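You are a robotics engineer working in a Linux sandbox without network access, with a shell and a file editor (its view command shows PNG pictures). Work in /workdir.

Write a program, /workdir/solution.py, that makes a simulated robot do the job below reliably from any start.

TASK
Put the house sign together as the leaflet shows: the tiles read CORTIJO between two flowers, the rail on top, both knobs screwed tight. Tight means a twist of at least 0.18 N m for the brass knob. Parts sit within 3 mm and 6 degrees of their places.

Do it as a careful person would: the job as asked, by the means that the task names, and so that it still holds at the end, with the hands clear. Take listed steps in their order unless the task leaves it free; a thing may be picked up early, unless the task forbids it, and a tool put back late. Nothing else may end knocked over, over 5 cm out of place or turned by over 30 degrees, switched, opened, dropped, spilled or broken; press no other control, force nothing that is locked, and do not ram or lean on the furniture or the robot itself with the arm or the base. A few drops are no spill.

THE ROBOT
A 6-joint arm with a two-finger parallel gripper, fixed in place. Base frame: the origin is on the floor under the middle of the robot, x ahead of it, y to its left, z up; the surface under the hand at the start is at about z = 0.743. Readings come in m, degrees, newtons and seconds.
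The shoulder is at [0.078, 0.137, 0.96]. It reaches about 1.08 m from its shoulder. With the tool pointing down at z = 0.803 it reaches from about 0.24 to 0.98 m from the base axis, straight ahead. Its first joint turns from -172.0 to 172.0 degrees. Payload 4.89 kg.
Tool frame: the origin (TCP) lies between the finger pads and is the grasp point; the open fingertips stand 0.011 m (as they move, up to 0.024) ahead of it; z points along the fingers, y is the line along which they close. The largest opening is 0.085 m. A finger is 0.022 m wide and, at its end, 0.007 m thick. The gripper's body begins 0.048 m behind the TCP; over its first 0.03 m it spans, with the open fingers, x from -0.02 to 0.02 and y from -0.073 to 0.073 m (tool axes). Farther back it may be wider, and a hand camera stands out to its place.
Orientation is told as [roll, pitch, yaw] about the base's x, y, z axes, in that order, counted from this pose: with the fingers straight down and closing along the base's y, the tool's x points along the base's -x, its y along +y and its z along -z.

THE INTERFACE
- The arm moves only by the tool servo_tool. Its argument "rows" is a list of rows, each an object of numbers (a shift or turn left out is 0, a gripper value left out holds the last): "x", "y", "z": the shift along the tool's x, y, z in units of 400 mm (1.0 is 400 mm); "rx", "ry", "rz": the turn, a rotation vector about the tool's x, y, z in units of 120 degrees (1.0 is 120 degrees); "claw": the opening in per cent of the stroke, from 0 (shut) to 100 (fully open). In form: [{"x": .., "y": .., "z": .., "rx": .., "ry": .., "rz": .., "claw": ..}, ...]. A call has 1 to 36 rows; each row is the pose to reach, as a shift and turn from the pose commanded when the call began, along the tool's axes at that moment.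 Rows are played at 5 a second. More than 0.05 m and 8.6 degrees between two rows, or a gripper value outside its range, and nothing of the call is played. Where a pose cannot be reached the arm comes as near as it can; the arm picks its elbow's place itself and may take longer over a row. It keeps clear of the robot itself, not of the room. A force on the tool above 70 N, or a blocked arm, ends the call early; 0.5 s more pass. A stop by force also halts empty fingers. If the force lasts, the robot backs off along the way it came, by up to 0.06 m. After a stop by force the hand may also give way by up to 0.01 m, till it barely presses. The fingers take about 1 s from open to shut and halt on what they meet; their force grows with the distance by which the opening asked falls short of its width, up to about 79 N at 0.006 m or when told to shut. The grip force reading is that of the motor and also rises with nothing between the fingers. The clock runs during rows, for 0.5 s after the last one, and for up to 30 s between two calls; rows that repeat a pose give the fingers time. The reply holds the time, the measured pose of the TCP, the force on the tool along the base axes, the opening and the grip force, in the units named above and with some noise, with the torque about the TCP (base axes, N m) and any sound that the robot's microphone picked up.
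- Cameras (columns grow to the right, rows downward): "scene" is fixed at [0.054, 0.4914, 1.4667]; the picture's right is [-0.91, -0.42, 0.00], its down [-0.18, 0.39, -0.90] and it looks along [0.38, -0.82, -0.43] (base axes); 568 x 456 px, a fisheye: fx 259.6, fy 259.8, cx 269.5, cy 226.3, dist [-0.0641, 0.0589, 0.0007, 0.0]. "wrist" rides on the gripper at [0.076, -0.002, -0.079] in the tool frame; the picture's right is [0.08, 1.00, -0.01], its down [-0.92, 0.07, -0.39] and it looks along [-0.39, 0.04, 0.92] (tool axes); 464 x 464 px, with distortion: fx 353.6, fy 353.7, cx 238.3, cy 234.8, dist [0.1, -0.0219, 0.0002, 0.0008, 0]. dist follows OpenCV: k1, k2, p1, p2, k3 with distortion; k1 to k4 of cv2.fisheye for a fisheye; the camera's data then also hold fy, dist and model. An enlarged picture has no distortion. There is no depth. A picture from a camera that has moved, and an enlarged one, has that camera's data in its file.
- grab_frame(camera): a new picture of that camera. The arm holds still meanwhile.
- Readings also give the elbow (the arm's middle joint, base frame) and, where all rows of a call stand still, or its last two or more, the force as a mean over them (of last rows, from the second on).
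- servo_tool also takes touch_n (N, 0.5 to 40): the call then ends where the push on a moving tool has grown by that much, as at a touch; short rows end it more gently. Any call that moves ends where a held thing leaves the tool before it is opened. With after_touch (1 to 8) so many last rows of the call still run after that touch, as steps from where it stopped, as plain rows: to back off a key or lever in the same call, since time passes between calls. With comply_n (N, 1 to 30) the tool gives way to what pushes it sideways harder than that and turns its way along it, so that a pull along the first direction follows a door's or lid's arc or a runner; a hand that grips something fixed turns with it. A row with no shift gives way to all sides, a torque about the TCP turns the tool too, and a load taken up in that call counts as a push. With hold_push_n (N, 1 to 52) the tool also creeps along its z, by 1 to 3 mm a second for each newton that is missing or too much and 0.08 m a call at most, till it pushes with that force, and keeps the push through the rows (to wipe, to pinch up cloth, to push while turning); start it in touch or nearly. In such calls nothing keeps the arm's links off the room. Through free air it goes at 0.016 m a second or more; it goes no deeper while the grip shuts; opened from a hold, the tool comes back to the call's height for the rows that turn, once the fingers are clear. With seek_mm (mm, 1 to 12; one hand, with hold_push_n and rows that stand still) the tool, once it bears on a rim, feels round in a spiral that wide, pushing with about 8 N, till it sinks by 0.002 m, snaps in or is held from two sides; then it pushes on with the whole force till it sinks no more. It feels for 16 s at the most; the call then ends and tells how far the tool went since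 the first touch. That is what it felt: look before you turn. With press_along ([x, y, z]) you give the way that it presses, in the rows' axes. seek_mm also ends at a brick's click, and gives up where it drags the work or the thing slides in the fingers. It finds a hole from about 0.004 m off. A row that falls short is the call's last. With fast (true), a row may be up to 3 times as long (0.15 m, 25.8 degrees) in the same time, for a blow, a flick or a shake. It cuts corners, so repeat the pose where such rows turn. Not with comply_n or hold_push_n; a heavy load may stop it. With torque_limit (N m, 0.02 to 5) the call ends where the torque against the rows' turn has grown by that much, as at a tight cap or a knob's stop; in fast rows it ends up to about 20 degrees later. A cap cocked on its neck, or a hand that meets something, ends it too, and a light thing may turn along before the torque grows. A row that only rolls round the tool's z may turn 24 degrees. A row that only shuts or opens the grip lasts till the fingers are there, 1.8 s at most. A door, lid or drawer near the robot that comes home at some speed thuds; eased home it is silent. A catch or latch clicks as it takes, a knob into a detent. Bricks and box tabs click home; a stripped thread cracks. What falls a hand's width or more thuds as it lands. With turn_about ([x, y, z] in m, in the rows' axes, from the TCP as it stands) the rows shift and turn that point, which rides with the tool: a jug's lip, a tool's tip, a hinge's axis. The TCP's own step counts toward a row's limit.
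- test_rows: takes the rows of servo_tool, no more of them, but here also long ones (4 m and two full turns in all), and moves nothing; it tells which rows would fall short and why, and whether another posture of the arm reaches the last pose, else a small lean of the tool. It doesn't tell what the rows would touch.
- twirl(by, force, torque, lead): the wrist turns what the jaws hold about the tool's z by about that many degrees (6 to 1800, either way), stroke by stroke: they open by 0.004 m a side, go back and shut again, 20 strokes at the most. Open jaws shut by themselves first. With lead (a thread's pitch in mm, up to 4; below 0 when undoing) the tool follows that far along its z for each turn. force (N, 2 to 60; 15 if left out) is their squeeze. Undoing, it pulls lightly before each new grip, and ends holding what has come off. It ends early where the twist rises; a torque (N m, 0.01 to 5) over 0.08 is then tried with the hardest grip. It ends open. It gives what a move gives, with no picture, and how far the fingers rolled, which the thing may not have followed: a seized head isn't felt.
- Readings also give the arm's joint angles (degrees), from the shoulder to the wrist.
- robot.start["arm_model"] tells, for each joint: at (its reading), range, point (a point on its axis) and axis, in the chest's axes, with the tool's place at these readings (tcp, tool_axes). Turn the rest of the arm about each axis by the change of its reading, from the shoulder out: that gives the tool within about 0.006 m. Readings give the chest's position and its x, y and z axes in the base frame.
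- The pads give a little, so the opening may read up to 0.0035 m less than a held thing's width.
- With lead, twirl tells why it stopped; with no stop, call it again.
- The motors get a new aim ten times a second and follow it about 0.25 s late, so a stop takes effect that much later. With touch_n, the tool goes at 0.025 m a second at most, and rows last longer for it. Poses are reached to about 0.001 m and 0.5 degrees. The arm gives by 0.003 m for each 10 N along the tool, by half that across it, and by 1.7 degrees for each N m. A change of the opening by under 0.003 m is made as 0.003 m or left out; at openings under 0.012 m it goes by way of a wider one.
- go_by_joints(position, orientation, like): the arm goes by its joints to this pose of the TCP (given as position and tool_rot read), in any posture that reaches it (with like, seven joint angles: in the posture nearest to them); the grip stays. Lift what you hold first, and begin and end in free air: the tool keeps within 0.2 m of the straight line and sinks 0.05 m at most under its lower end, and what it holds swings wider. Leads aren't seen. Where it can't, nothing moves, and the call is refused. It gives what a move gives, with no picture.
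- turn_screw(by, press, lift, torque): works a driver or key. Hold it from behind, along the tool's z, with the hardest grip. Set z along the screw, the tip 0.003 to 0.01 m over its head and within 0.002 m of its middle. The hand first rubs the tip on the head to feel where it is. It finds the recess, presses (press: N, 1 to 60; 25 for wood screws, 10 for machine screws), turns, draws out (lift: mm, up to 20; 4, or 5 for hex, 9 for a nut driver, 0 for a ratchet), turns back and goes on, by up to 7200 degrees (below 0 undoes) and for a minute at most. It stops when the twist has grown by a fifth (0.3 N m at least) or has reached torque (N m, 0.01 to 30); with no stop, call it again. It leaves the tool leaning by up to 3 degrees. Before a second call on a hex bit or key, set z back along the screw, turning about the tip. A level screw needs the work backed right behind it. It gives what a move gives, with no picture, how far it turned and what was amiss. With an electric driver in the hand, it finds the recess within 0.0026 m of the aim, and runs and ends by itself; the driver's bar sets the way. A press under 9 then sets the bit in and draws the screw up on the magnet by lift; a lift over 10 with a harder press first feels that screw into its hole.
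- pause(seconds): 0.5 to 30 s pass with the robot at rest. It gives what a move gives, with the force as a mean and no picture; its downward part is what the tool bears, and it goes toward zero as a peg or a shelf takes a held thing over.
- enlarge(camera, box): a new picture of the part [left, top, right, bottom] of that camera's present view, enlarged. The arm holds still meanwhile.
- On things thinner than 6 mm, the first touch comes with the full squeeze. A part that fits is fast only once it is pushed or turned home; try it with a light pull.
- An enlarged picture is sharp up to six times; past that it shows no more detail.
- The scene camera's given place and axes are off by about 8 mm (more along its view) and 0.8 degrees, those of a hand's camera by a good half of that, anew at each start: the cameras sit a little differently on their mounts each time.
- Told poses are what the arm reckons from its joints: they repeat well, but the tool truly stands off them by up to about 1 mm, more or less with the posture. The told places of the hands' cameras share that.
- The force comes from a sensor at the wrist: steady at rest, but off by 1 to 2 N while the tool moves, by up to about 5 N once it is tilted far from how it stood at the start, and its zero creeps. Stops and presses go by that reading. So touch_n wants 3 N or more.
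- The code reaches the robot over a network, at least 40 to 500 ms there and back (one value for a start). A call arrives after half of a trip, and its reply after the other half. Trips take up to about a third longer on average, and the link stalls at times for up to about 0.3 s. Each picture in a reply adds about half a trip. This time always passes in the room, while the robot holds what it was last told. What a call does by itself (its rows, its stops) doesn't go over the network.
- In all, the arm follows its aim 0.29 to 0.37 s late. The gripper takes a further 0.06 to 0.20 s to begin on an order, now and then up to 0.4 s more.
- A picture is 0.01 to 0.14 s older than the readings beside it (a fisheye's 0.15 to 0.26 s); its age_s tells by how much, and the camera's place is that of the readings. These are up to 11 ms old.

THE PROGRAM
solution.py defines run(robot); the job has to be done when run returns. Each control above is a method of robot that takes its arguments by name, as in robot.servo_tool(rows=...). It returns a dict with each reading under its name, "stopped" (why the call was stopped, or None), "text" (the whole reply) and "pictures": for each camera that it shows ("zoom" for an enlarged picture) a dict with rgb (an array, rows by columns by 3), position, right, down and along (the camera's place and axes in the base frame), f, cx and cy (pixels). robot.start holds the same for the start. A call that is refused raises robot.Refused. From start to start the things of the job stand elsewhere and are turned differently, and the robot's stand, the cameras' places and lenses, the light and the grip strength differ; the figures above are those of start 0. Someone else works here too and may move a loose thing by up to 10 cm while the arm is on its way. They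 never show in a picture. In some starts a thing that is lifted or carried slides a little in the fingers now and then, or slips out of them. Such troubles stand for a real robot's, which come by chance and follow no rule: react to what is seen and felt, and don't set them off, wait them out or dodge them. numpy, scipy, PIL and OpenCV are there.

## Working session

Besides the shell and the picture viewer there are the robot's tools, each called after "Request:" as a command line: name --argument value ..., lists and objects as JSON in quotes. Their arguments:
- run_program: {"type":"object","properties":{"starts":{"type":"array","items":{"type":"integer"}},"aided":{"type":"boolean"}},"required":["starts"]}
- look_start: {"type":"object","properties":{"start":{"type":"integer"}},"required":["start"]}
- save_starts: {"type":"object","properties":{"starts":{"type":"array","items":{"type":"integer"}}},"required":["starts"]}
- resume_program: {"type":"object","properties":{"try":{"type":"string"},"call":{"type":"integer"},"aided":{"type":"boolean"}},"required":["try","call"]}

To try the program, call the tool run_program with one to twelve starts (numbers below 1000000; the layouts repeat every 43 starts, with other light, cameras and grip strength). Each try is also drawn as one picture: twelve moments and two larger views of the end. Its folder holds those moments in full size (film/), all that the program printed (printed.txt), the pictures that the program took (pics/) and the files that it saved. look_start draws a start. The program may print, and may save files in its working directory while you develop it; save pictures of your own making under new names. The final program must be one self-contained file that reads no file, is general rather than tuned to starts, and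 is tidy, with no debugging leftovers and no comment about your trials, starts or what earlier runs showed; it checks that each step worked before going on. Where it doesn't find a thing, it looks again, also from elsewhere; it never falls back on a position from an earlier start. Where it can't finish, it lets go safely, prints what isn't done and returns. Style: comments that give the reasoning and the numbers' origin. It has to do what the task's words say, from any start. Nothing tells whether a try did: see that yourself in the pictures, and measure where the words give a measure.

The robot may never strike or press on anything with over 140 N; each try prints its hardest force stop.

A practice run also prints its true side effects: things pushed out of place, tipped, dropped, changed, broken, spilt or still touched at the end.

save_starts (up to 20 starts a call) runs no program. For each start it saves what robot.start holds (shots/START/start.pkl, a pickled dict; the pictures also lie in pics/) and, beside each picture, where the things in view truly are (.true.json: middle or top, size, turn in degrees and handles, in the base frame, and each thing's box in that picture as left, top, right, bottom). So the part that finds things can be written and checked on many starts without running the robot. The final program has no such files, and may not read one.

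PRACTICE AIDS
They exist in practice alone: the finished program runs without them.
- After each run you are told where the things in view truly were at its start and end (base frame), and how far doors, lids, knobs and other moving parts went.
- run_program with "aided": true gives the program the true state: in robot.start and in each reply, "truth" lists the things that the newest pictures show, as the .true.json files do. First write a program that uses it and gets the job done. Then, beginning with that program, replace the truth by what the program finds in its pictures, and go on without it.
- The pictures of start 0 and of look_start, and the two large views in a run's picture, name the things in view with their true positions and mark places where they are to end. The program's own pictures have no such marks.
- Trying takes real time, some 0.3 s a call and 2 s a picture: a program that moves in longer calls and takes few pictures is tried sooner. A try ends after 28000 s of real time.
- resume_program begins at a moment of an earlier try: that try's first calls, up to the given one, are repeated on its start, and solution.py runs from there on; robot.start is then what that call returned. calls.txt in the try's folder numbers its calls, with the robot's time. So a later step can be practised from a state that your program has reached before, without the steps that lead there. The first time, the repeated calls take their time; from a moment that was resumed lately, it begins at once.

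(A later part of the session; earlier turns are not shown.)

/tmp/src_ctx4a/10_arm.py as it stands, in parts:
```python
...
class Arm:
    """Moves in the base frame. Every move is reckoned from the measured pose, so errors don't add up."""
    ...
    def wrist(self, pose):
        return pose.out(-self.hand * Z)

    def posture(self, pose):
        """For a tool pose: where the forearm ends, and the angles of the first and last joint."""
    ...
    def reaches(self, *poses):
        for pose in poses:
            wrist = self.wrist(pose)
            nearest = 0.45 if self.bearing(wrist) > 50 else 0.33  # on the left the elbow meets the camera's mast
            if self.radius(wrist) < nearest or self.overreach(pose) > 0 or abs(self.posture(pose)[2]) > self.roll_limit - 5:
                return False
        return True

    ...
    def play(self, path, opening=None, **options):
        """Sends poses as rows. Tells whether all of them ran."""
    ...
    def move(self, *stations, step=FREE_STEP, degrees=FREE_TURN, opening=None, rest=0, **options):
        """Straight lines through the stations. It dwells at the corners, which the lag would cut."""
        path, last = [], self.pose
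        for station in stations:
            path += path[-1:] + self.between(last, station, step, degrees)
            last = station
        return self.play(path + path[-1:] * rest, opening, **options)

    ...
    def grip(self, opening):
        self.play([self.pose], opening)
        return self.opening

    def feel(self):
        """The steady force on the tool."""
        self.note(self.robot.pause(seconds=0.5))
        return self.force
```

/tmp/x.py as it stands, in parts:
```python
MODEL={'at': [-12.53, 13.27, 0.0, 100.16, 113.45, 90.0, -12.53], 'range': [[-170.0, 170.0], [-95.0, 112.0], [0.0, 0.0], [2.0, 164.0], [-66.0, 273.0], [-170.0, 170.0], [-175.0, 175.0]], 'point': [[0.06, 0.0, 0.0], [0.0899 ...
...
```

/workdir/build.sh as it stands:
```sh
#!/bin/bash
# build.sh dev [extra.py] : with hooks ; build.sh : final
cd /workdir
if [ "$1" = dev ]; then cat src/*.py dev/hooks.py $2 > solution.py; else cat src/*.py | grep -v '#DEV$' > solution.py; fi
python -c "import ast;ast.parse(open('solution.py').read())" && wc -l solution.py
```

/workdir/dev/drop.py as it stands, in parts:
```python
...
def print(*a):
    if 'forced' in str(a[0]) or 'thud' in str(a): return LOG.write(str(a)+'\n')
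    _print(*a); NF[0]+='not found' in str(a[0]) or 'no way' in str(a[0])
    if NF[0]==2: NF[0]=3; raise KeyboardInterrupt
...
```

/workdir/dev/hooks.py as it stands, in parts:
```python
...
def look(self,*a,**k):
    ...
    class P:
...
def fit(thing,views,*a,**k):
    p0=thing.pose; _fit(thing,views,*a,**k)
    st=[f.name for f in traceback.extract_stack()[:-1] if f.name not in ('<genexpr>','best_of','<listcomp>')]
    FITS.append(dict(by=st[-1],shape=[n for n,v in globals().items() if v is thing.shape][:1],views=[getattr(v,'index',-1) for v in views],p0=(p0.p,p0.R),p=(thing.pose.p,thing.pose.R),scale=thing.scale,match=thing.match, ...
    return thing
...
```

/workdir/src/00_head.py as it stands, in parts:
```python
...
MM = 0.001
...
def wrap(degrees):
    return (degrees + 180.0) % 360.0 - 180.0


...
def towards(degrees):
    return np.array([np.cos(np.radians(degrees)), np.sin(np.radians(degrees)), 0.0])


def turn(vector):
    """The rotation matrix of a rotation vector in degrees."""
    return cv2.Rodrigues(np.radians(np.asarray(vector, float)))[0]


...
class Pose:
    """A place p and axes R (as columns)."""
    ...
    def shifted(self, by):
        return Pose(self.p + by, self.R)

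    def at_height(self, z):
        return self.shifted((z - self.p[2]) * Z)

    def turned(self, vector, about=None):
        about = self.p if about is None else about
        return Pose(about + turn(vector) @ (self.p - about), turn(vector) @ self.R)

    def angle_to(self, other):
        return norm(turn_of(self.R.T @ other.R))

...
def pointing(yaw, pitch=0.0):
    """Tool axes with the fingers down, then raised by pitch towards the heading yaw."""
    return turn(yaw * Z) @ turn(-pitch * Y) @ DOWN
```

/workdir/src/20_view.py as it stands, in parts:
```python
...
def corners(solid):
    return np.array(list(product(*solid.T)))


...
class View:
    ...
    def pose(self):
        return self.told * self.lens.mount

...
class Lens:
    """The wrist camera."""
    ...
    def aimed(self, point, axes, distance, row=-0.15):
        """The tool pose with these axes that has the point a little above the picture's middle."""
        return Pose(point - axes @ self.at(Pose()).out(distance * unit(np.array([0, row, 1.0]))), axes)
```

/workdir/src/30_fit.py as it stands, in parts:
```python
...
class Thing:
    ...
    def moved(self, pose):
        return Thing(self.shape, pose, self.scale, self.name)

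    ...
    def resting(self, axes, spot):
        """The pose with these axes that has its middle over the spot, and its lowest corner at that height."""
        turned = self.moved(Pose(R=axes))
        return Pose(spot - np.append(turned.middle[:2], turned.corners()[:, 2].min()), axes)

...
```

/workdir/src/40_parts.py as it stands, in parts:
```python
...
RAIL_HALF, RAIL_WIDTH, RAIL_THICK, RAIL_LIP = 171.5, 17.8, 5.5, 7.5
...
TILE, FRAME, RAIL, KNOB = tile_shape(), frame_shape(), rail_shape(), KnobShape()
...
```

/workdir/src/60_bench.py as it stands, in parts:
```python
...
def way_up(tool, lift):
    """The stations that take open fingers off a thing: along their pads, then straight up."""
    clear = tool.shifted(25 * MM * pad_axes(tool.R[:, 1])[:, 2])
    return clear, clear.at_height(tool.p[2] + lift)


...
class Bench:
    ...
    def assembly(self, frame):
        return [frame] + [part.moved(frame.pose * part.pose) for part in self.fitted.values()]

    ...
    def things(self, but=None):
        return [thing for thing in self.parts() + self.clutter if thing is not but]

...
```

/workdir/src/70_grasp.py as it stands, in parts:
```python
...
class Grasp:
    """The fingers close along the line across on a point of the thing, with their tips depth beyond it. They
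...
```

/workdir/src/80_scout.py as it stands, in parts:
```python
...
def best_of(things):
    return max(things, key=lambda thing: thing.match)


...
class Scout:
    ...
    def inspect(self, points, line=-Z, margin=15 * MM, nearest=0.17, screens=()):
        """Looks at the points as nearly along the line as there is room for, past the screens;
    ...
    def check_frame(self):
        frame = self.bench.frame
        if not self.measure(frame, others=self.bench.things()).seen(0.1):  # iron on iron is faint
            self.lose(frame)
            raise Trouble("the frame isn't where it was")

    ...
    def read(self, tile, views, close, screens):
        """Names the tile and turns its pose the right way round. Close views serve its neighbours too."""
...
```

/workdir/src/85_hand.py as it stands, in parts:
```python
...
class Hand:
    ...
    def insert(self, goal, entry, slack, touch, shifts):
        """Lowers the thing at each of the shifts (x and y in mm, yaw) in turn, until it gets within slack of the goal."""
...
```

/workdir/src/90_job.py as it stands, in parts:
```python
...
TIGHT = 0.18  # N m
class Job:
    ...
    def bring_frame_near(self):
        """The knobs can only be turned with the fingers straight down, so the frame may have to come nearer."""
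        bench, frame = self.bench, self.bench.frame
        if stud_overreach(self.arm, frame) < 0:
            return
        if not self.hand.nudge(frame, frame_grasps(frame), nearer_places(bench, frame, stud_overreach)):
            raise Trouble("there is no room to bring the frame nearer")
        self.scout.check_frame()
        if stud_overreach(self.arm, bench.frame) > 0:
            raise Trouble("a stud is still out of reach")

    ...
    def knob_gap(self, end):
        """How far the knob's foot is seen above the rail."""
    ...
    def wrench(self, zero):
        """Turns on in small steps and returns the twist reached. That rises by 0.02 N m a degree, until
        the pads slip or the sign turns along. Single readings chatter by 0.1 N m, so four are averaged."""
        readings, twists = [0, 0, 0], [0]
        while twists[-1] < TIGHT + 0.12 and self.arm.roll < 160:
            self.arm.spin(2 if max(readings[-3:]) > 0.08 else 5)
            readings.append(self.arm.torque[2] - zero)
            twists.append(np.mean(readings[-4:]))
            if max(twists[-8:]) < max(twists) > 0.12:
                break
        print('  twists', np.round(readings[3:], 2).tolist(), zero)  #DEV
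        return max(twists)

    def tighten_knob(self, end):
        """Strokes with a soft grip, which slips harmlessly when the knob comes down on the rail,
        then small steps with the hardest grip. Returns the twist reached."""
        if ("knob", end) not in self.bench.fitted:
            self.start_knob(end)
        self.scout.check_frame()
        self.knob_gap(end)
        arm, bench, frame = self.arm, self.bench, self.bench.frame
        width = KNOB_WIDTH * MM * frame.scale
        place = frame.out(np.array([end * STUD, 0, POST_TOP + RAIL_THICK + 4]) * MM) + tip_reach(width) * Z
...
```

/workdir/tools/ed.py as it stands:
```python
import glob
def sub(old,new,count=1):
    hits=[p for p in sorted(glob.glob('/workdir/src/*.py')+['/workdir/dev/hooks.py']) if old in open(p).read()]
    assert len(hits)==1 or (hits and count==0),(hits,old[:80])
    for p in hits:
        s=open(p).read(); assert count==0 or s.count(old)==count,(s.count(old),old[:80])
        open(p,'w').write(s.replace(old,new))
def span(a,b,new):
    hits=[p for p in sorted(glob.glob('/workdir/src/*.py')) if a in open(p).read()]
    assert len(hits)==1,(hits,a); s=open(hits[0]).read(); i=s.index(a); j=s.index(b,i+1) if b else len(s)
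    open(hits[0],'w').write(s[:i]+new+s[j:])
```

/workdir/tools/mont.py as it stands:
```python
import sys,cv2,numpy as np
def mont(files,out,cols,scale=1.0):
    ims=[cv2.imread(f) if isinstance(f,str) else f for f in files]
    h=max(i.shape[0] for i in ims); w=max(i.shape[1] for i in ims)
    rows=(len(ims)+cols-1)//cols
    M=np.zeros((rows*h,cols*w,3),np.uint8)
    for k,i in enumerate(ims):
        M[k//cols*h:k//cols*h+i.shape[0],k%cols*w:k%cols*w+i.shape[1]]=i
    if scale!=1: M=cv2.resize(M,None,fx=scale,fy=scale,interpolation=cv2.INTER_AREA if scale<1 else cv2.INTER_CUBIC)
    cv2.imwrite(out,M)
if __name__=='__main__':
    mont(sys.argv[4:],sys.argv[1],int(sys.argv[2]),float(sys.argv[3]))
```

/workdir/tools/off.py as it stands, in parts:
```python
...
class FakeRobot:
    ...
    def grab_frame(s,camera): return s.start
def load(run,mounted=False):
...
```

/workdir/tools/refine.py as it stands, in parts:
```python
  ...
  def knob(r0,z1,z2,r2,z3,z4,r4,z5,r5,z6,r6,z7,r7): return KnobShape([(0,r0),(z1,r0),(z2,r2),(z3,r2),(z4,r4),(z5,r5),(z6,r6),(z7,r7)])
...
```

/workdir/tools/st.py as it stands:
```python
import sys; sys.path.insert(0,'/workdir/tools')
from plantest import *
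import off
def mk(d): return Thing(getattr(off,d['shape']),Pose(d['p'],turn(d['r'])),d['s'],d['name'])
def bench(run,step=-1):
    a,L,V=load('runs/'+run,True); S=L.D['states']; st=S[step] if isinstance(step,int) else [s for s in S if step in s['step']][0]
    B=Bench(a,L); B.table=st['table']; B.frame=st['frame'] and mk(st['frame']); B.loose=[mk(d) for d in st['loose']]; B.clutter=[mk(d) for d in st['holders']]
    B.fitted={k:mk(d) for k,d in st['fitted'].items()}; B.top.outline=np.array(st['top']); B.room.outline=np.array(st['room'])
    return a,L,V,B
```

Request:
resume_program --try "029_start25" --call 681 --aided true

```text
start 25: the program ran to its end; ended at 1719 s after 130 calls; force stops 0; side effects: the hand isn't clear of sign tile8; picture: runs/031_start25/film.png
truly, at the start (base frame, m): iron sign frame middle [0.863, 0.313, 0.775], turned -85.0 degrees; flower tile middle [0.611, 0.218, 0.766], turned 129.0 degrees; letter c tile middle [0.598, 0.505, 0.767], turned 115.0 degrees; letter o tile middle [0.631, 0.49, 0.767], turned 118.0 degrees; letter r tile middle [0.652, 0.452, 0.767], turned -60.0 degrees; letter t tile middle [0.668, 0.146, 0.766], turned -52.0 degrees; letter i tile middle [0.582, 0.253, 0.766], turned 129.0 degrees; letter j tile middle [0.64, 0.182, 0.766], turned 129.0 degrees; letter o tile middle [0.673, 0.414, 0.767], turned 119.0 degrees; flower tile middle [0.701, 0.363, 0.767], turned 119.0 degrees; top rail middle [0.74, 0.643, 0.737], turned -105.0 degrees; brass knob middle [0.756, 0.105, 0.747], turned -108.0 degrees; brass knob middle [0.776, -0.048, 0.743], turned -152.0 degrees; short tile holder middle [0.625, 0.2, 0.739], turned -51.0 degrees; kitchen light switch middle [0.555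, -0.291, 1.172], turned to 10.0 degrees (shut -10.0, open 10.0); pantry light switch middle [0.426, -0.301, 1.172], turned to 10.0 degrees (shut -10.0, open 10.0)
truly, at the end (base frame, m): iron sign frame middle [0.859, 0.312, 0.775], turned -80.0 degrees; flower tile middle [0.882, 0.181, 0.773], turned -80.0 degrees; letter c tile middle [0.842, 0.41, 0.773], turned -80.0 degrees; letter o tile middle [0.876, 0.214, 0.773], turned -80.0 degrees; letter r tile middle [0.853, 0.344, 0.773], turned -80.0 degrees; letter t tile middle [0.859, 0.312, 0.773], turned -80.0 degrees; letter i tile middle [0.864, 0.279, 0.773], turned -80.0 degrees; letter j tile middle [0.87, 0.246, 0.773], turned -80.0 degrees; letter o tile middle [0.848, 0.377, 0.773], turned -80.0 degrees; flower tile middle [0.836, 0.442, 0.773], turned -80.0 degrees; top rail middle [0.859, 0.312, 0.801], turned 100.0 degrees; brass knob middle [0.832, 0.469, 0.824], turned -141.0 degrees; brass knob middle [0.886, 0.155, 0.828], turned 140.0 degrees; long tile holder middle [0.652, 0.452, 0.739], turned -61.0 degrees; sign leaflet middle [1.035, 0.343, 0.862], turned -82.0 degrees; short tile holder middle [0.625, 0.2, 0.739], turned -51.0 degrees
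truly, parts that move: kitchen light switch turns from -10 (shut) to 10 (open) degrees: 10 at the start, 10 to 10 on the way, 10 at the end; pantry light switch turns from -10 (shut) to 10 (open) degrees: 10 at the start, 10 to 10 on the way, 10 at the end
open -165 g 0 w 36.4 [ 0.2 -0.1 -0.4] [ 0.01  0.03 -0.01] [0.02 0.   0.  ]
d 2 -165 g 21 w 24.4 [ 0.6 -0.  -0.4] [-0.   0.1  0. ] [0.03 0.02 0.01]
d 3 -165 g 29 w 24.4 [-0.1 -0.2  0. ] [-0.03  0.09  0.01] [0.28 0.09 0.06]
d 4 -165 g 43 w 24.4 [-0.2  0.1  0.1] [-0.07  0.01  0.01] [0.38 0.11 0.04]
d 5 -165 g 48 w 24.4 [-0.1  0.   0.1] [-0.07  0.06  0.02] [0.38 0.07 0.05]
d 6 -165 g 70 w 24.4 [-0.5  0.1  0.2] [-0.08  0.08  0.01] [0.43 0.15 0.03]
d 24.6 -165 g 84 w 24.4 [-0.3 -0.1  0.3] [-0.16  0.03  0.  ] [0.39 0.14 0.04]
roll -135 g 83 w 24.4 [-0.2  0.1  0.1] [0.08 0.06 0.01] [0.26 0.14 0.05]
roll -105 g 84 w 24.4 [-0.   0.1  0.4] [0.02 0.09 0.02] [0.24 0.16 0.04]
roll -75 g 84 w 24.4 [ 0.2 -0.2  0.2] [-0.07  0.1  -0.01] [0.36 0.11 0.04]
roll -45 g 84 w 24.4 [-0.   0.1  0.3] [-0.08  0.03  0.03] [0.39 0.16 0.06]
dz -2 -165 g 83 w 24.4 [-0.  -0.2  0.2] [-0.05  0.02  0.01] [0.33 0.13 0.05]
dz 2 -165 g 83 w 24.4 [-0.2 -0.2  0. ] [ 0.03  0.15 -0.03] [0.34 0.04 0.06]
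dz 4 -165 g 83 w 24.4 [0.1 0.  0.1] [ 0.43  0.14 -0.04] [0.06 0.05 0.03]
dz 6 -165 g 84 w 24.4 [-0.  -0.2  0.1] [ 0.01  0.18 -0.04] [0.3  0.08 0.04]
```

```bash
cd /workdir && cat > /tmp/e.py <<'EOF'
import sys; sys.path.insert(0,'tools')
from ed import *
sub('''            if max(twists[-8:]) < max(twists) > 0.12:
                break
''','''            patience = 1 if max(twists) > TIGHT + 0.06 else 8  # slipping pads catch again within 20 degrees
            if max(twists[-patience:]) < max(twists) > 0.12:
                break
''')
sub('''    def tighten_knob(self, end):
''','''    def follow_sign(self, pivot):
        """Finds the sign again after it may have swung along with a knob. Returns by how many degrees it has."""
        bench, frame, before = self.bench, self.bench.frame, self.bench.frame.pose
        view = self.scout.inspect(pivot, margin=0.1)
        guesses = [frame.moved(before.turned(-angle * Z, pivot)) for angle in range(0, 46, 3)]
        frame.pose = best_of(fit(guess, [view], (4, 2, 1.2), others=bench.assembly(guess)) for guess in guesses).pose
        self.scout.check_frame()
        print('  swing %.1f' % before.angle_to(frame.pose), np.round([g.match for g in guesses], 2)[:8])  #DEV
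        return before.angle_to(frame.pose)

    def tighten_knob(self, end):
''')
sub('''        self.scout.check_frame()
        if self.knob_gap(end) > 2 * MM:
''','''        if self.follow_sign(place) > 5:
            twist = max(twist, 0.25)  # half of the sign's 18 N, dragged 0.33 m out with a friction of only 0.08
        if self.knob_gap(end) > 2 * MM:
''')
EOF
python /tmp/e.py
for r in 8612 28; do awk '/== the rail/{f=1} f' runs/029_start$r/log.txt | grep -v "measure" | cut -c1-170 | head -34; done
```

```text
== the rail call 412 pic 131 t 931.9 real 724
  picked rail x0 g8 z-6 w18 t0 l0 look [-0.   0.5 -0. ] [0. 0. 0.] m 0.92 w 0.0
  FORCED DROP rail [0.4846 0.203  0.8153]
('Trouble with the rail: forced.',)
  enter 171 rail [0.4908 0.2595 0.7471] yaw 104.3 up 0.00 m 0.73 
Trouble with the rail: the fingers shut to 0.6 mm at the rail.
  enter 182 rail [0.491  0.2576 0.7437] yaw 118.8 up -1.00 m 0.69 
  picked rail x0 g4 z1 w18 t0 l-14 look [ 0.   0.1 -0. ] [0. 0. 0.] m 0.78 w -1.0
  hold [0.  0.2 0.6] [-0.  0. -0.] 0.85 0.85 TRUE [-21.6  -1.2  -0.3] tilt 104 SLIP
  lower [0.4 4.1 1.4] None
  enter 201 rail [0.4997 0.2616 0.7437] yaw -86.5 up -1.00 m 0.82 | true top rail [ 0.7 -0.4] yaw 180.0 tilt 180 z 0.739
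  picked rail x0 g4 z1 w18 t0 l14 look [0.  0.1 0. ] [0. 0. 0.] m 0.85 w -1.0
  hold [-0.  1. -4.] [ 0.  -0.1 -0. ] 0.76 0.82 TRUE [-0.7  0.5 -0.2] tilt 104
  lower [ 0.5 -3.6  1.4] None
  enter 207 rail [0.4786 0.2213 0.7437] yaw -75.1 up -1.00 m 0.78 | true top rail [-0.4 -0.7] yaw 15.0 tilt 180 z 0.739
Trouble with the rail: the fingers shut to 2.6 mm at the rail.
  enter 228 rail [0.4766 0.2287 0.7437] yaw -78.8 up -1.00 m 0.86 | true top rail [ 0.6 -0.3] yaw 15.0 tilt 180 z 0.739
  enter 230 knob [0.7788 0.0598 0.7383] yaw -0.0 up 1.00 m 0.92 | true brass knob [-0.2 -0.2] yaw -64.0 tilt 0 z 0.739
  enter 232 knob [0.8356 0.1943 0.7506] yaw -110.7 up 0.00 m 0.80 | true brass knob [1.4 4.2] yaw 52.0 tilt 90 z 0.739
Trouble with the rail: the fingers shut to 1.6 mm at the rail.
  enter 243 rail [0.475  0.2338 0.7437] yaw -79.1 up -1.00 m 0.84 | true top rail [-1.   4.8] yaw 15.0 tilt 180 z 0.739
  picked rail x0 g4 z1 w18 t0 l14 look [ 0.  -0.4 -0. ] [0. 0. 0.] m 0.85 w -1.0
  hold [-0.   0.3 -1.1] [0.  1.7 0.4] 0.81 0.82 TRUE [-0.8  0.6 -0.3] tilt 104
  lower [-0.3 -3.3  0.9] None
  enter 253 rail [0.4801 0.2218 0.7437] yaw -74.3 up -1.00 m 0.81 | true top rail [ 0.1 -0.2] yaw -164.0 tilt 180 z 0.739
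  picked rail x0 g4 z1 w18 t0 l14 look [ 0.  -0.2  0. ] [0. 0. 0.] m 0.87 w -1.0
  hold [-0.   0.1  0.2] [-0.  -2.2  0.5] 0.80 0.83 TRUE [ 0.3 -1.  -0.5] tilt 104
  lower [-0.1  3.4  1.6] None
  enter 259 rail [0.4787 0.2232 0.7437] yaw -74.5 up -1.00 m 0.84 | true top rail [-0.3  0.2] yaw 16.0 tilt 180 z 0.739
  picked rail x0 g4 z1 w18 t0 l14 look [-0.   0.1  0. ] [0. 0. 0.] m 0.86 w -1.0
  hold [ 0.  -0.2  0.6] [0.  2.  0.5] 0.80 0.82 TRUE [-0.4  0.9  0.1] tilt 104
  lower [ 0.7 -3.   0.7] None
  enter 265 rail [0.4786 0.2212 0.7437] yaw -75.0 up -1.00 m 0.82 | true top rail [-0.4  0.2] yaw -165.0 tilt 180 z 0.739
Trouble with the rail: the fingers shut to 1.9 mm at the rail.
== the rail call 352 pic 114 t 802.1 real 597
  picked rail x0 g8 z-6 w18 t-18 l0 look [ 0.  -0.1  0. ] [0. 0. 0.] m 0.90 w 0.0
  FORCED DROP rail [0.6488 0.3551 0.8114]
('Trouble with the rail: forced.',)
  enter 134 rail [0.6348 0.3917 0.7509] yaw 119.4 up -0.00 m 0.76 | true top rail [-1.5  3. ] yaw -151.0 tilt 90 z 0.743
  picked rail x15 g4 z1 w14 t0 l-14 look [-0.  -0.   0.6] [0. 0. 0.] m 0.84 w -0.8
  hold [ 0.   0.1 -0. ] [ 0. -0. -0.] 0.46 0.45 TRUE [ 0.4 -0.3  1. ] tilt 41 SLIP
  lower [ 0.2  2.  -3.9] None
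  enter 144 rail [0.6477 0.3709 0.7509] yaw 119.5 up 0.00 m 0.82 | true top rail [-2.6  3.1] yaw -150.0 tilt 84 z 0.742
  picked rail x0 g4 z1 w14 t0 l-14 look [-0.   0.   0.8] [0. 0. 0.] m 0.63 w -0.8
  hold [ -0.1 -12.1   3. ] [ 0.  -0.  -0.2] 0.51 0.66 TRUE [ 0.2 -0.4  0.5] tilt 38 SLIP
  lower [ 0.4  2.4 -3.8] None
  enter 159 rail [0.7244 0.3052 0.7477] yaw -14.8 up -1.00 m 0.85 | true top rail [-0.6 -0.8] yaw 76.0 tilt 180 z 0.743
Trouble with the rail: the fingers shut to 1.5 mm at the rail.
  enter 166 rail [0.7164 0.3076 0.7477] yaw -13.9 up -1.00 m 0.82 | true top rail [-8.6  1.6] yaw 76.0 tilt 180 z 0.743
  picked rail x0 g4 z1 w18 t0 l-14 look [ 0.  -0.5 -0. ] [0. 0. 0.] m 0.84 w -1.1
  hold [ 0.  -0.1  0.3] [0.  0.4 0.1] 0.84 0.84 TRUE [-0.1  1.1  0.5] tilt 107
  lower [-0.4 -4.5  0.4] None
  enter 176 rail [0.6437 0.3762 0.7477] yaw -60.0 up -1.00 m 0.78 | true top rail [-5.3  8.2] yaw -150.0 tilt 107 z 0.901
Trouble with the rail: the fingers shut to 0.8 mm at the rail.
  enter 197 rail [0.6395 0.387  0.7477] yaw -60.2 up -1.00 m 0.76 | true top rail [0.5 0. ] yaw -149.0 tilt 180 z 0.743
  enter 199 knob [0.7311 0.0882 0.7542] yaw 38.9 up 0.00 m 0.81 | true brass knob [-4.1 -1.7] yaw -141.0 tilt 90 z 0.743
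  enter 201 knob [0.7915 0.1771 0.7542] yaw -179.6 up 0.00 m 0.71 | true brass knob [4.3 0. ] yaw -11.0 tilt 90 z 0.743
Trouble with the rail: the fingers shut to 0.0 mm at the rail.
  enter 212 rail [0.6351 0.396  0.7477] yaw -60.7 up -1.00 m 0.81 | true top rail [-3.9  9. ] yaw -149.0 tilt 180 z 0.743
Trouble with the rail: the fingers shut to 0.0 mm at the rail.
Not done: the rail, starting the left knob, starting the right knob, tightening the knobs, the last check of the tiles.
real 1069 pics 218 calls 408
```

```bash
cd /workdir && tail -3 runs/029_start8612/calls.txt; python - <<'EOF'
import pickle
D=pickle.load(open('/workdir/runs/029_start8612/shots.pkl','rb')); s=D['states'][-1]; print(s['table'],s['frame']['s'])
m=pickle.load(open('/workdir/shots/12/start.pkl','rb'))['arm_model']
open('/tmp/model12.py','w').write('MODEL=%r\n'%m)
EOF
cat > dev/exp11.py <<'EOF'

def run(robot):
    robot.start['arm_model']=MODEL
    a=Arm(robot); P=builtins.print; table,s=0.7384,SCALE
    c=np.array([0.476,0.227,0.745])
    def tr():
        nonlocal c
        a.move(a.pose.at_height(0.9),Pose([c[0]+0.02,c[1],0.92],pointing(20)),opening=0.05)
        t=[t for t in robot.grab_frame(camera='wrist')['truth'] if 'rail' in t['name']][0]; c=np.array(t['centre'])
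        P('rail',t['centre'],t['yaw'],t['tilt']); return t
    yaw=105; roll=180
    for lean0,lean1,gap,depth,pull in TRIALS:
        t=tr()
        if t['tilt']<20: break
        yaw=105+wrap(2*(t['yaw']+90-105))/2
        back=t['tilt']>150
        way=WAY
        # rolls towards +way about its x
        roll=180 if back else 180+90*way
        r=Thing(RAIL,Pose(),s,'rail'); r.pose=r.resting(turn(yaw*Z)@turn(roll*X),np.append(c[:2],table))
        cs=r.corners(); side=towards(yaw+90); r.pose=r.pose.shifted(side*(c@side-((cs@side).max()+(cs@side).min())/2))
        axis,width=(1,RAIL_WIDTH) if back else (2,RAIL_THICK+RAIL_LIP)
        G=[Grasp(r,(0,0,-1),sd*r.pose.R[:,axis],width,5,depth,30,0,l) for sd in(1,-1) for l in (lean0,-lean0)]
        ax=r.pose.R[:,0]; cs=r.corners(); edge=-way*side
        pivot=np.append((c+edge*((cs@edge).max()-c@edge))[:2],table)
        def rolled(g,by): return (r.pose*g.tool).turned(way*by*ax,pivot)
        G=[g for g in G if a.reaches(r.pose*g.tool,rolled(g,lean0+lean1))]
        g=min(G,key=lambda g:rolled(g,lean0+lean1).R[2,2]+abs(a.posture(r.pose*g.tool)[2])/1e4)
        tool=r.pose*g.tool
        a.move(tool.shifted(0.03*Z),opening=g.opening); a.move(tool,step=5*MM,touch_n=6); a.grip(0); P(' w %.1f'%(a.opening*1000),a.force)
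        path=[rolled(g,by).shifted(1*MM*Z) for by in np.linspace(0,lean0+lean1,16)]
        ok=a.play(path,touch_n=12); a.feel(); P(' rolled',ok,((a.pose.p-path[-1].p)*1000).round(1),'%.1f'%a.pose.angle_to(path[-1]),a.force,'w %.1f'%(a.opening*1000),[t['tilt'] for t in robot.grab_frame(camera='wrist')['truth'] if 'rail' in t['name']])
        a.grip(a.opening+2*gap*MM); P(' open',[t['tilt'] for t in robot.grab_frame(camera='wrist')['truth'] if 'rail' in t['name']])
        for k in range(3):
            a.move(a.pose.shifted(pull/3*MM*edge),step=1*MM); P(' pull',[t['tilt'] for t in robot.grab_frame(camera='wrist')['truth'] if 'rail' in t['name']],a.force)
        a.move(a.pose.shifted(-0.025*a.pose.R[:,2]),step=4*MM)
    tr()
EOF
```

```text
766 1739.0 s servo_tool
767 1741.8 s servo_tool
768 1741.9 s enlarge
0.7383142399044464 0.98745
```

```bash
cd /workdir && (cat /tmp/model12.py; echo "SCALE=0.987; WAY=-1; TRIALS=[(0,44,2,1,15),(0,44,2,1,15),(8,44,2,0,15),(8,44,2,0,15)]"; cat dev/exp11.py) > /tmp/x.py; ./build.sh dev /tmp/x.py; python - <<'EOF'
import sys; sys.path.insert(0,'/workdir/tools')
from st import *
a,L,V,B=bench('029_start8612','rail')
for t in B.things(): print(t.name,t.pose.p.round(2),end='; ')
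print(); print(-(-1)*towards(195))
EOF
```

```text
2260 solution.py
frame [0.59 0.34 0.74]; flower [0.72 0.33 0.75]; C [0.68 0.34 0.75]; O [0.65 0.34 0.75]; R [0.62 0.34 0.75]; T [0.59 0.34 0.75]; I [0.55 0.34 0.75]; J [0.52 0.34 0.75]; O [0.49 0.34 0.75]; flower [0.45 0.35 0.75]; rail [0.72 0.57 0.75]; knob [0.78 0.06 0.74]; knob [0.84 0.19 0.75]; None [0.56 0.61 0.74]; None [0.53 0.48 0.74]; None [0.61 0.04 0.74]; None [0.55 0.57 0.74]; None [0.55 0.65 0.74]; None [0.54 0.53 0.74]; None [0.63 0.18 0.74]; None [0.6  0.1  0.74]; None [0.62 0.14 0.74]; 
[-0.97 -0.26  0.  ]
```

Request:
resume_program --try "029_start8612" --call 767 --aided true

```text
start 8612: the program crashed; ended at 1744 s after 2 calls; force stops 1, the hardest at 70 N; side effects: none; picture: runs/032_start8612/film.png
truly, at the start (base frame, m): iron sign frame middle [0.585, 0.339, 0.783], turned 177.0 degrees; flower tile middle [0.606, 0.042, 0.774], turned 68.0 degrees; letter c tile middle [0.552, 0.568, 0.774], turned 76.0 degrees; letter o tile middle [0.532, 0.484, 0.774], turned 76.0 degrees; letter r tile middle [0.551, 0.655, 0.774], turned 71.0 degrees; letter t tile middle [0.629, 0.178, 0.774], turned 71.0 degrees; letter i tile middle [0.603, 0.099, 0.774], turned 74.0 degrees; letter j tile middle [0.616, 0.138, 0.774], turned -108.0 degrees; letter o tile middle [0.563, 0.61, 0.774], turned 76.0 degrees; flower tile middle [0.542, 0.526, 0.774], turned 73.0 degrees; top rail middle [0.72, 0.571, 0.745], turned -100.0 degrees; brass knob middle [0.83, 0.179, 0.751], turned 52.0 degrees; brass knob middle [0.779, 0.06, 0.755], turned -64.0 degrees
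truly, at the end (base frame, m): iron sign frame middle [0.585, 0.341, 0.783], turned 177.0 degrees; flower tile middle [0.453, 0.347, 0.78], turned 178.0 degrees; letter c tile middle [0.684, 0.336, 0.78], turned 177.0 degrees; letter o tile middle [0.486, 0.346, 0.78], turned 178.0 degrees; letter r tile middle [0.618, 0.339, 0.78], turned 177.0 degrees; letter t tile middle [0.585, 0.341, 0.78], turned 177.0 degrees; letter i tile middle [0.552, 0.342, 0.78], turned 177.0 degrees; letter j tile middle [0.518, 0.344, 0.78], turned 177.0 degrees; letter o tile middle [0.651, 0.338, 0.78], turned 177.0 degrees; flower tile middle [0.717, 0.335, 0.78], turned 177.0 degrees; top rail middle [0.476, 0.227, 0.745], turned -165.0 degrees; brass knob middle [0.83, 0.179, 0.751], turned 52.0 degrees; brass knob middle [0.779, 0.06, 0.755], turned -64.0 degrees; short tile holder middle [0.609, 0.119, 0.747], turned -109.0 degrees; long tile holder middle [0.553, 0.568, 0.747], turned -104.0 degrees
truly, parts that move: kitchen light switch turns from -10 (shut) to 10 (open) degrees: 10 at the start, 10 to 10 on the way, 10 at the end; pantry light switch turns from -10 (shut) to 10 (open) degrees: 10 at the start, 10 to 10 on the way, 10 at the end
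rail [0.476, 0.227, 0.745] -165.0 180
Traceback (most recent call last):
  File "solution.py", line 2251, in run
    g=min(G,key=lambda g:rolled(g,lean0+lean1).R[2,2]+abs(a.posture(r.pose*g.tool)[2])/1e4)
ValueError: min() iterable argument is empty
```

```bash
cd /workdir && grep -n -B3 -A2 "passed its limit" runs/029_start8612/log.txt | cut -c1-200; sed -i 's/G=\[g for g in G if a.reaches(r.pose\*g.tool,rolled(g,lean0+lean1))\]/G=[g for g in G if abs(a.posture(rolled(g,lean0+lean1))[2])<165]/' dev/exp11.py; (cat /tmp/model12.py; echo "SCALE=0.987; WAY=-1; TRIALS=[(0,44,2,1,15),(0,44,2,1,15),(8,44,2,0,15),(8,44,2,0,15)]"; cat dev/exp11.py) > /tmp/x.py; ./build.sh dev /tmp/x.py
```

```text
145-  hold [ 0.  -0.2  0.6] [0.  2.  0.5] 0.80 0.82 TRUE [-0.4  0.9  0.1] tilt 104
146-  lower [ 0.7 -3.   0.7] None
147-  enter 265 rail [0.4786 0.2212 0.7437] yaw -75.0 up -1.00 m 0.82 | true top rail [-0.4  0.2] yaw -165.0 tilt 180 z 0.739
148:   ! 764 1736.0 [0.4804, 0.2148, 0.7714] 0.0019 {'stopped in row 1': 'the force on the tool passed its limit at 70 N (the readings are from after the stop); the commanded pose is now the measured 
149-Trouble with the rail: the fingers shut to 1.9 mm at the rail.
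150-Not done: the rail, starting the left knob, starting the right knob, tightening the knobs, the last check of the tiles.
2260 solution.py
```

Request:
resume_program --try "029_start8612" --call 767 --aided true

```text
start 8612: the program ran to its end; ended at 1834 s after 70 calls; force stops 0; side effects: none; picture: runs/033_start8612/film.png
truly, at the start (base frame, m): iron sign frame middle [0.585, 0.339, 0.783], turned 177.0 degrees; flower tile middle [0.606, 0.042, 0.774], turned 68.0 degrees; letter c tile middle [0.552, 0.568, 0.774], turned 76.0 degrees; letter o tile middle [0.532, 0.484, 0.774], turned 76.0 degrees; letter r tile middle [0.551, 0.655, 0.774], turned 71.0 degrees; letter t tile middle [0.629, 0.178, 0.774], turned 71.0 degrees; letter i tile middle [0.603, 0.099, 0.774], turned 74.0 degrees; letter j tile middle [0.616, 0.138, 0.774], turned -108.0 degrees; letter o tile middle [0.563, 0.61, 0.774], turned 76.0 degrees; flower tile middle [0.542, 0.526, 0.774], turned 73.0 degrees; top rail middle [0.72, 0.571, 0.745], turned -100.0 degrees; brass knob middle [0.83, 0.179, 0.751], turned 52.0 degrees; brass knob middle [0.779, 0.06, 0.755], turned -64.0 degrees
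truly, at the end (base frame, m): iron sign frame middle [0.585, 0.341, 0.783], turned 177.0 degrees; flower tile middle [0.453, 0.347, 0.78], turned 178.0 degrees; letter c tile middle [0.684, 0.336, 0.78], turned 177.0 degrees; letter o tile middle [0.486, 0.346, 0.78], turned 178.0 degrees; letter r tile middle [0.618, 0.339, 0.78], turned 177.0 degrees; letter t tile middle [0.585, 0.341, 0.78], turned 177.0 degrees; letter i tile middle [0.552, 0.342, 0.78], turned 177.0 degrees; letter j tile middle [0.518, 0.344, 0.78], turned 177.0 degrees; letter o tile middle [0.651, 0.338, 0.78], turned 177.0 degrees; flower tile middle [0.717, 0.335, 0.78], turned 177.0 degrees; top rail middle [0.476, 0.227, 0.745], turned -165.0 degrees; brass knob middle [0.83, 0.179, 0.751], turned 52.0 degrees; brass knob middle [0.779, 0.06, 0.755], turned -64.0 degrees; short tile holder middle [0.609, 0.119, 0.747], turned -109.0 degrees; long tile holder middle [0.553, 0.568, 0.747], turned -104.0 degrees
truly, parts that move: kitchen light switch turns from -10 (shut) to 10 (open) degrees: 10 at the start, 10 to 10 on the way, 10 at the end
rail [0.476, 0.227, 0.745] -165.0 180
 w 0.0 [-0.09 -0.41  1.64]
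 rolled False [22.   6.   8.5] 43.9 [ 0.06 -0.06  0.99] w 0.0 []
 open [180]
 pull [] [-0.6 -0.3  4.7]
 pull [] [ 0.4 -0.6  0.6]
 pull [180] [0.2 1.  0. ]
rail [0.476, 0.227, 0.745] -165.0 180
 w 0.0 [ 0.33 -0.07  2.45]
 rolled False [21.6  6.2  8.7] 44.2 [-0.04 -0.2   2.26] w 0.0 [180]
 open []
 pull [180] [-0.1 -0.8  0.5]
 pull [180] [-0.3  0.5  0.8]
 pull [] [0.7 0.2 1.9]
rail [0.476, 0.227, 0.745] -165.0 180
 w 0.0 [ 0.26 -0.24  1.21]
 rolled False [27.3  7.9  8.3] 51.8 [-0.46 -0.76  2.15] w 0.0 [180]
 open [180]
 pull [] [ 2.3 -1.   3.9]
 pull [] [ 1.3 -0.7  4.2]
 pull [] [ 0.8 -0.3  3.4]
rail [0.476, 0.227, 0.745] -165.0 180
 w 0.0 [-0.38  0.18  0.92]
 rolled False [27.1  7.9  8.2] 52.0 [-0.51  0.17  1.59] w 0.0 []
 open [180]
 pull [180] [ 2.  -1.3  2.5]
 pull [180] [ 1.8 -0.9  5. ]
 pull [180] [ 2.5 -0.6  4.2]
rail [0.476, 0.227, 0.745] -165.0 180
```

```bash
cd /workdir && ls runs/033_start8612/pics | head -20; python - <<'EOF'
import sys,glob,cv2; sys.path.insert(0,'tools')
from mont import mont
f=sorted(glob.glob('runs/033_start8612/pics/*wrist.png'))
mont([cv2.imread(x) for x in f[:6]],'/tmp/a.png',3)
EOF
```

```text
831_wrist.json
831_wrist.png
837_wrist.json
837_wrist.png
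839_wrist.json
839_wrist.png
841_wrist.json
841_wrist.png
843_wrist.json
843_wrist.png
845_wrist.json
845_wrist.png
848_wrist.json
848_wrist.png
854_wrist.json
854_wrist.png
856_wrist.json
856_wrist.png
858_wrist.json
858_wrist.png
```

View /tmp/a.png

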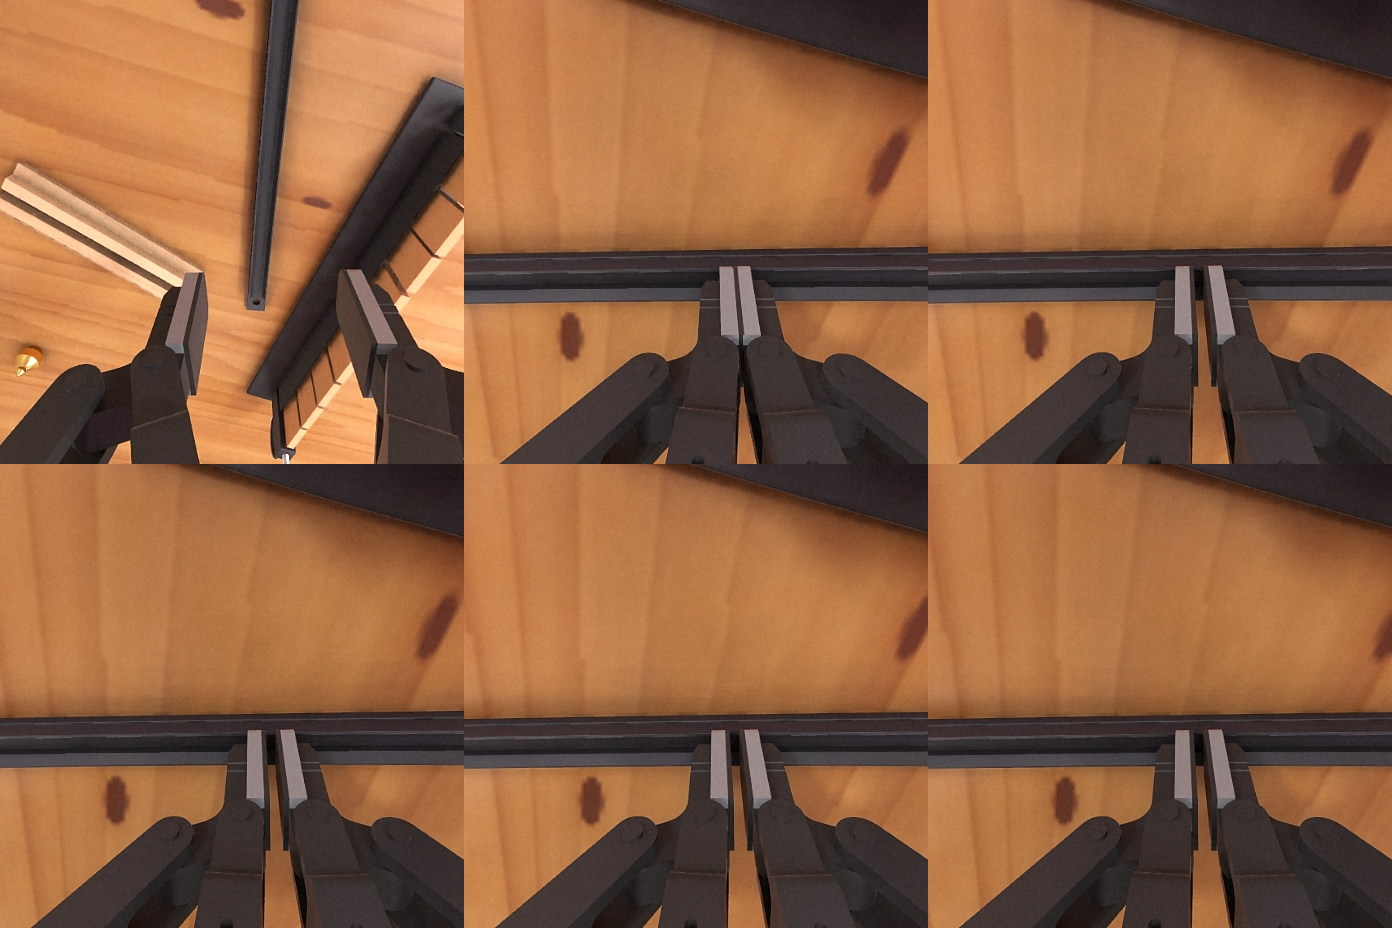

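```bash
cd /workdir && sed -i "s/yaw=105+wrap(2\*(t\['yaw'\]+90-105))\/2/yaw=15+wrap(2*(t['yaw']-15))\/2/" dev/exp11.py; (cat /tmp/model12.py; echo "SCALE=0.987; WAY=1; TRIALS=[(0,44,2,1,15),(0,44,2,1,15),(8,44,2,1,15)]"; cat dev/exp11.py) > /tmp/x.py; ./build.sh dev /tmp/x.py
```

```text
2260 solution.py
```

Request:
resume_program --try "029_start8612" --call 767 --aided true

```text
start 8612: the program crashed; ended at 1808 s after 53 calls; force stops 0; side effects: none; picture: runs/034_start8612/film.png
truly, at the start (base frame, m): iron sign frame middle [0.585, 0.339, 0.783], turned 177.0 degrees; flower tile middle [0.606, 0.042, 0.774], turned 68.0 degrees; letter c tile middle [0.552, 0.568, 0.774], turned 76.0 degrees; letter o tile middle [0.532, 0.484, 0.774], turned 76.0 degrees; letter r tile middle [0.551, 0.655, 0.774], turned 71.0 degrees; letter t tile middle [0.629, 0.178, 0.774], turned 71.0 degrees; letter i tile middle [0.603, 0.099, 0.774], turned 74.0 degrees; letter j tile middle [0.616, 0.138, 0.774], turned -108.0 degrees; letter o tile middle [0.563, 0.61, 0.774], turned 76.0 degrees; flower tile middle [0.542, 0.526, 0.774], turned 73.0 degrees; top rail middle [0.72, 0.571, 0.745], turned -100.0 degrees; brass knob middle [0.83, 0.179, 0.751], turned 52.0 degrees; brass knob middle [0.779, 0.06, 0.755], turned -64.0 degrees
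truly, at the end (base frame, m): 
truly, parts that move: kitchen light switch turns from -10 (shut) to 10 (open) degrees: 10 at the start, 10 to 10 on the way, 10 at the end
rail [0.476, 0.227, 0.745] -165.0 180
 w 16.0 [-0.14 -0.49  0.98]
 rolled True [-0.6 -0.5 -0.2] 0.2 [2.27 1.97 1.72] w 16.0 [136]
 open [180]
 pull [180] [1.3 2.2 3. ]
 pull [180] [2.3 1.6 1.5]
 pull [180] [3.  1.8 1.5]
rail [0.476, 0.226, 0.745] -165.0 180
 w 16.0 [0.18 0.61 1.08]
 rolled True [ 0.2 -0.4  0.5] 0.3 [ 2.5   2.24 -0.89] w 16.0 [136]
 open [180]
 pull [180] [2.5 2.3 1.5]
 pull [180] [2.3 2.5 2.7]
 pull [180] [2.5 2.  1.1]
rail [0.476, 0.224, 0.745] -165.0 180
 w 17.3 [-1.13 -0.04  2.16]
 rolled True [ 1.5 -0.4  0.2] 0.4 [ 1.72  1.58 -1.6 ] w 16.3 [131]
 open []
 pull [] [2.5 2.2 2. ]
 pull [] [2.7 1.3 1.6]
 pull [] [2.8 1.7 1.2]
Traceback (most recent call last):
  File "solution.py", line 2260, in run
    tr()
    ~~^^
  File "solution.py", line 2232, in tr
    t=[t for t in robot.grab_frame(camera='wrist')['truth'] if 'rail' in t['name']][0]; c=np.array(t['centre'])
      ~~~~~~~~~~~~~~~~~~~~~~~~~~~~~~~~~~~~~~~~~~~~~~~~~~~~~~~~~~~~~~~~~~~~~~~~~~~~~^^^
IndexError: list index out of range
```

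```bash
cd /workdir && cat > dev/exp11.py <<'EOF'

def run(robot):
    robot.start['arm_model']=MODEL
    a=Arm(robot); P=builtins.print; table,s=0.7384,SCALE
    c=np.array([0.476,0.227,0.745]); yaw=15
    L=Lens(a); L.mount=Pose(MOUNT[0],turn(MOUNT[1])); L.doubt=MM
    def tr():
        nonlocal c
        a.move(a.pose.at_height(0.9),Pose([c[0]+0.02,c[1],0.92],pointing(20)),opening=0.05)
        t=[t for t in robot.grab_frame(camera='wrist')['truth'] if 'rail' in t['name']][0]; c=np.array(t['centre'])
        return t
    last=None
    for lean,rise in TRIALS:
        t=tr(); yaw=70+wrap(2*(t['yaw']-70))/2; side=towards(yaw+90)
        def lying(roll):
            r=Thing(RAIL,Pose(),s,'rail'); r.pose=r.resting(turn(yaw*Z)@turn(roll*X),np.append(c[:2],table))
            cs=r.corners(); r.pose=r.pose.shifted(side*(c@side-((cs@side).max()+(cs@side).min())/2)); return r
        roll=90*round(t['tilt']/90)
        if roll==90:
            e=c-0.15*towards(yaw); a.move(L.aimed(e,pointing(20),0.22)); v=L.look(e,0.04)
            roll=max((90,-90),key=lambda q:fit(lying(q),[v],(2,1),(2,2,0,0,0,0,0)).match)
        P(last,'->',roll,t['tilt'],t['centre'][:2])
        r=lying(roll)
        axis,width,point,depth={0:(1,RAIL_WIDTH,0,6),180:(1,RAIL_WIDTH,0,4),90:(2,13,-1,7)}[abs(roll)]
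        G=[Grasp(r,(0,0,point),sd*r.pose.R[:,axis],width,6,depth,30) for sd in(1,-1)]
        opts=[]
        for g in G:
            for y in (80,260):
                for way in ((np.sign(roll),) if abs(roll)==90 else (1,-1)):
                    goal=r.resting(turn(y*Z)@turn((roll+way*lean)*X),np.array([0.72,0.6,table+rise*MM]))*g.tool
                    if a.reaches(r.pose*g.tool,goal): opts.append((-goal.R[0,2]+abs(a.posture(goal)[2])/1e4,g,goal))
        _,g,goal=min(opts,key=lambda o:o[0]); tool=r.pose*g.tool
        a.move(tool.at_height(0.9),tool.shifted(0.03*Z),opening=g.opening); a.move(tool,step=5*MM,touch_n=6); w=a.grip(0)
        a.move(tool.at_height(0.92),goal.at_height(0.92),goal,step=0.03)
        a.grip(g.opening+OPEN); a.move(*way_up(a.pose,0.03),step=0.012)
        last='%d lean %d rise %d w %.1f'%(roll,lean,rise,w*1000)
    P(last,tr()['tilt'])
EOF
python - <<'EOF'
import pickle
s=pickle.load(open('/workdir/runs/029_start8612/shots.pkl','rb'))['states'][-1]
open('/tmp/model12.py','a').write('MOUNT=%r\n'%(s['mount'],))
EOF
(cat /tmp/model12.py; echo "SCALE=0.987; OPEN=0.004; TRIALS=[(55,r) for r in (20,20,20,20,28,28,28,28,36,36,36,36,44,44,44,44)]"; cat dev/exp11.py) > /tmp/x.py; ./build.sh dev /tmp/x.py
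```

```text
2261 solution.py
```

Request:
resume_program --try "029_start8612" --call 767 --aided true

```text
start 8612: the program crashed; ended at 1888 s after 67 calls; force stops 0; side effects: none; picture: runs/035_start8612/film.png
truly, at the start (base frame, m): iron sign frame middle [0.585, 0.339, 0.783], turned 177.0 degrees; flower tile middle [0.606, 0.042, 0.774], turned 68.0 degrees; letter c tile middle [0.552, 0.568, 0.774], turned 76.0 degrees; letter o tile middle [0.532, 0.484, 0.774], turned 76.0 degrees; letter r tile middle [0.551, 0.655, 0.774], turned 71.0 degrees; letter t tile middle [0.629, 0.178, 0.774], turned 71.0 degrees; letter i tile middle [0.603, 0.099, 0.774], turned 74.0 degrees; letter j tile middle [0.616, 0.138, 0.774], turned -108.0 degrees; letter o tile middle [0.563, 0.61, 0.774], turned 76.0 degrees; flower tile middle [0.542, 0.526, 0.774], turned 73.0 degrees; top rail middle [0.72, 0.571, 0.745], turned -100.0 degrees; brass knob middle [0.83, 0.179, 0.751], turned 52.0 degrees; brass knob middle [0.779, 0.06, 0.755], turned -64.0 degrees
truly, at the end (base frame, m): 
truly, parts that move: kitchen light switch turns from -10 (shut) to 10 (open) degrees: 10 at the start, 10 to 10 on the way, 10 at the end
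None -> 180 180 [0.476, 0.227]
180 lean 55 rise 20 w 17.6 -> 180 180 [0.724, 0.601]
180 lean 55 rise 20 w 17.6 -> 180 180 [0.742, 0.596]
180 lean 55 rise 20 w 17.6 -> 180 180 [0.727, 0.598]
180 lean 55 rise 20 w 17.6 -> 180 180 [0.726, 0.6]
180 lean 55 rise 28 w 17.6 -> 180 180 [0.728, 0.601]
180 lean 55 rise 28 w 17.6 -> 180 180 [0.728, 0.598]
180 lean 55 rise 28 w 17.6 -> 180 180 [0.728, 0.599]
Traceback (most recent call last):
  File "solution.py", line 2238, in run
    t=tr(); yaw=70+wrap(2*(t['yaw']-70))/2; side=towards(yaw+90)
  File "solution.py", line 2234, in tr
    t=[t for t in robot.grab_frame(camera='wrist')['truth'] if 'rail' in t['name']][0]; c=np.array(t['centre'])
      ~~~~~~~~~~~~~~~~~~~~~~~~~~~~~~~~~~~~~~~~~~~~~~~~~~~~~~~~~~~~~~~~~~~~~~~~~~~~~^^^
IndexError: list index out of range
```

```bash
cd /workdir && python - <<'EOF'
s=open('dev/exp11.py').read()
a=s.index("        a.move(a.pose.at_height(0.9),Pose([c[0]+0.02"); b=s.index("    last=None")
s=s[:a]+'''        for dx,dy,z in ((0.0,0,0.95),(-0.03,0.03,1.0),(0,-0.04,1.05)):
            a.move(a.pose.at_height(0.9),Pose([c[0]+dx,c[1]+dy,z],pointing(20)),opening=0.085)
            T=[t for t in robot.grab_frame(camera='wrist')['truth'] if 'rail' in t['name']]
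            if T: c=np.array(T[0]['centre']); return T[0]
'''+s[b:]
open('dev/exp11.py','w').write(s)
EOF
(cat /tmp/model12.py; echo "SCALE=0.987; OPEN=0.004; TRIALS=[(55,r) for r in (38,38,38,46,46,46,46,54,54,54,54,62,62,62,62,70,70,70)]"; cat dev/exp11.py) > /tmp/x.py; ./build.sh dev /tmp/x.py
```

```text
2262 solution.py
```

Request:
resume_program --try "029_start8612" --call 767 --aided true

```text
start 8612: the program crashed; ended at 1768 s after 15 calls; force stops 0; side effects: none; picture: runs/036_start8612/film.png
truly, at the start (base frame, m): iron sign frame middle [0.585, 0.339, 0.783], turned 177.0 degrees; flower tile middle [0.606, 0.042, 0.774], turned 68.0 degrees; letter c tile middle [0.552, 0.568, 0.774], turned 76.0 degrees; letter o tile middle [0.532, 0.484, 0.774], turned 76.0 degrees; letter r tile middle [0.551, 0.655, 0.774], turned 71.0 degrees; letter t tile middle [0.629, 0.178, 0.774], turned 71.0 degrees; letter i tile middle [0.603, 0.099, 0.774], turned 74.0 degrees; letter j tile middle [0.616, 0.138, 0.774], turned -108.0 degrees; letter o tile middle [0.563, 0.61, 0.774], turned 76.0 degrees; flower tile middle [0.542, 0.526, 0.774], turned 73.0 degrees; top rail middle [0.72, 0.571, 0.745], turned -100.0 degrees; brass knob middle [0.83, 0.179, 0.751], turned 52.0 degrees; brass knob middle [0.779, 0.06, 0.755], turned -64.0 degrees
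truly, at the end (base frame, m): 
truly, parts that move: kitchen light switch turns from -10 (shut) to 10 (open) degrees: 10 at the start, 10 to 10 on the way, 10 at the end
None -> 180 180 [0.476, 0.227]
Traceback (most recent call last):
  File "solution.py", line 2239, in run
    t=tr(); yaw=70+wrap(2*(t['yaw']-70))/2; side=towards(yaw+90)
                           ~^^^^^^^
TypeError: 'NoneType' object is not subscriptable
```

```bash
cd /workdir && sed -i "s/^        last='%d lean/        c=np.array([0.73,0.6,0.745]); last='%d lean/" dev/exp11.py; (cat /tmp/model12.py; echo "SCALE=0.987; OPEN=0.004; TRIALS=[(55,r) for r in (38,38,38,46,46,46,46,54,54,54,54,62,62,62,62,70,70,70)]"; cat dev/exp11.py) > /tmp/x.py; ./build.sh dev /tmp/x.py
```

```text
2262 solution.py
```

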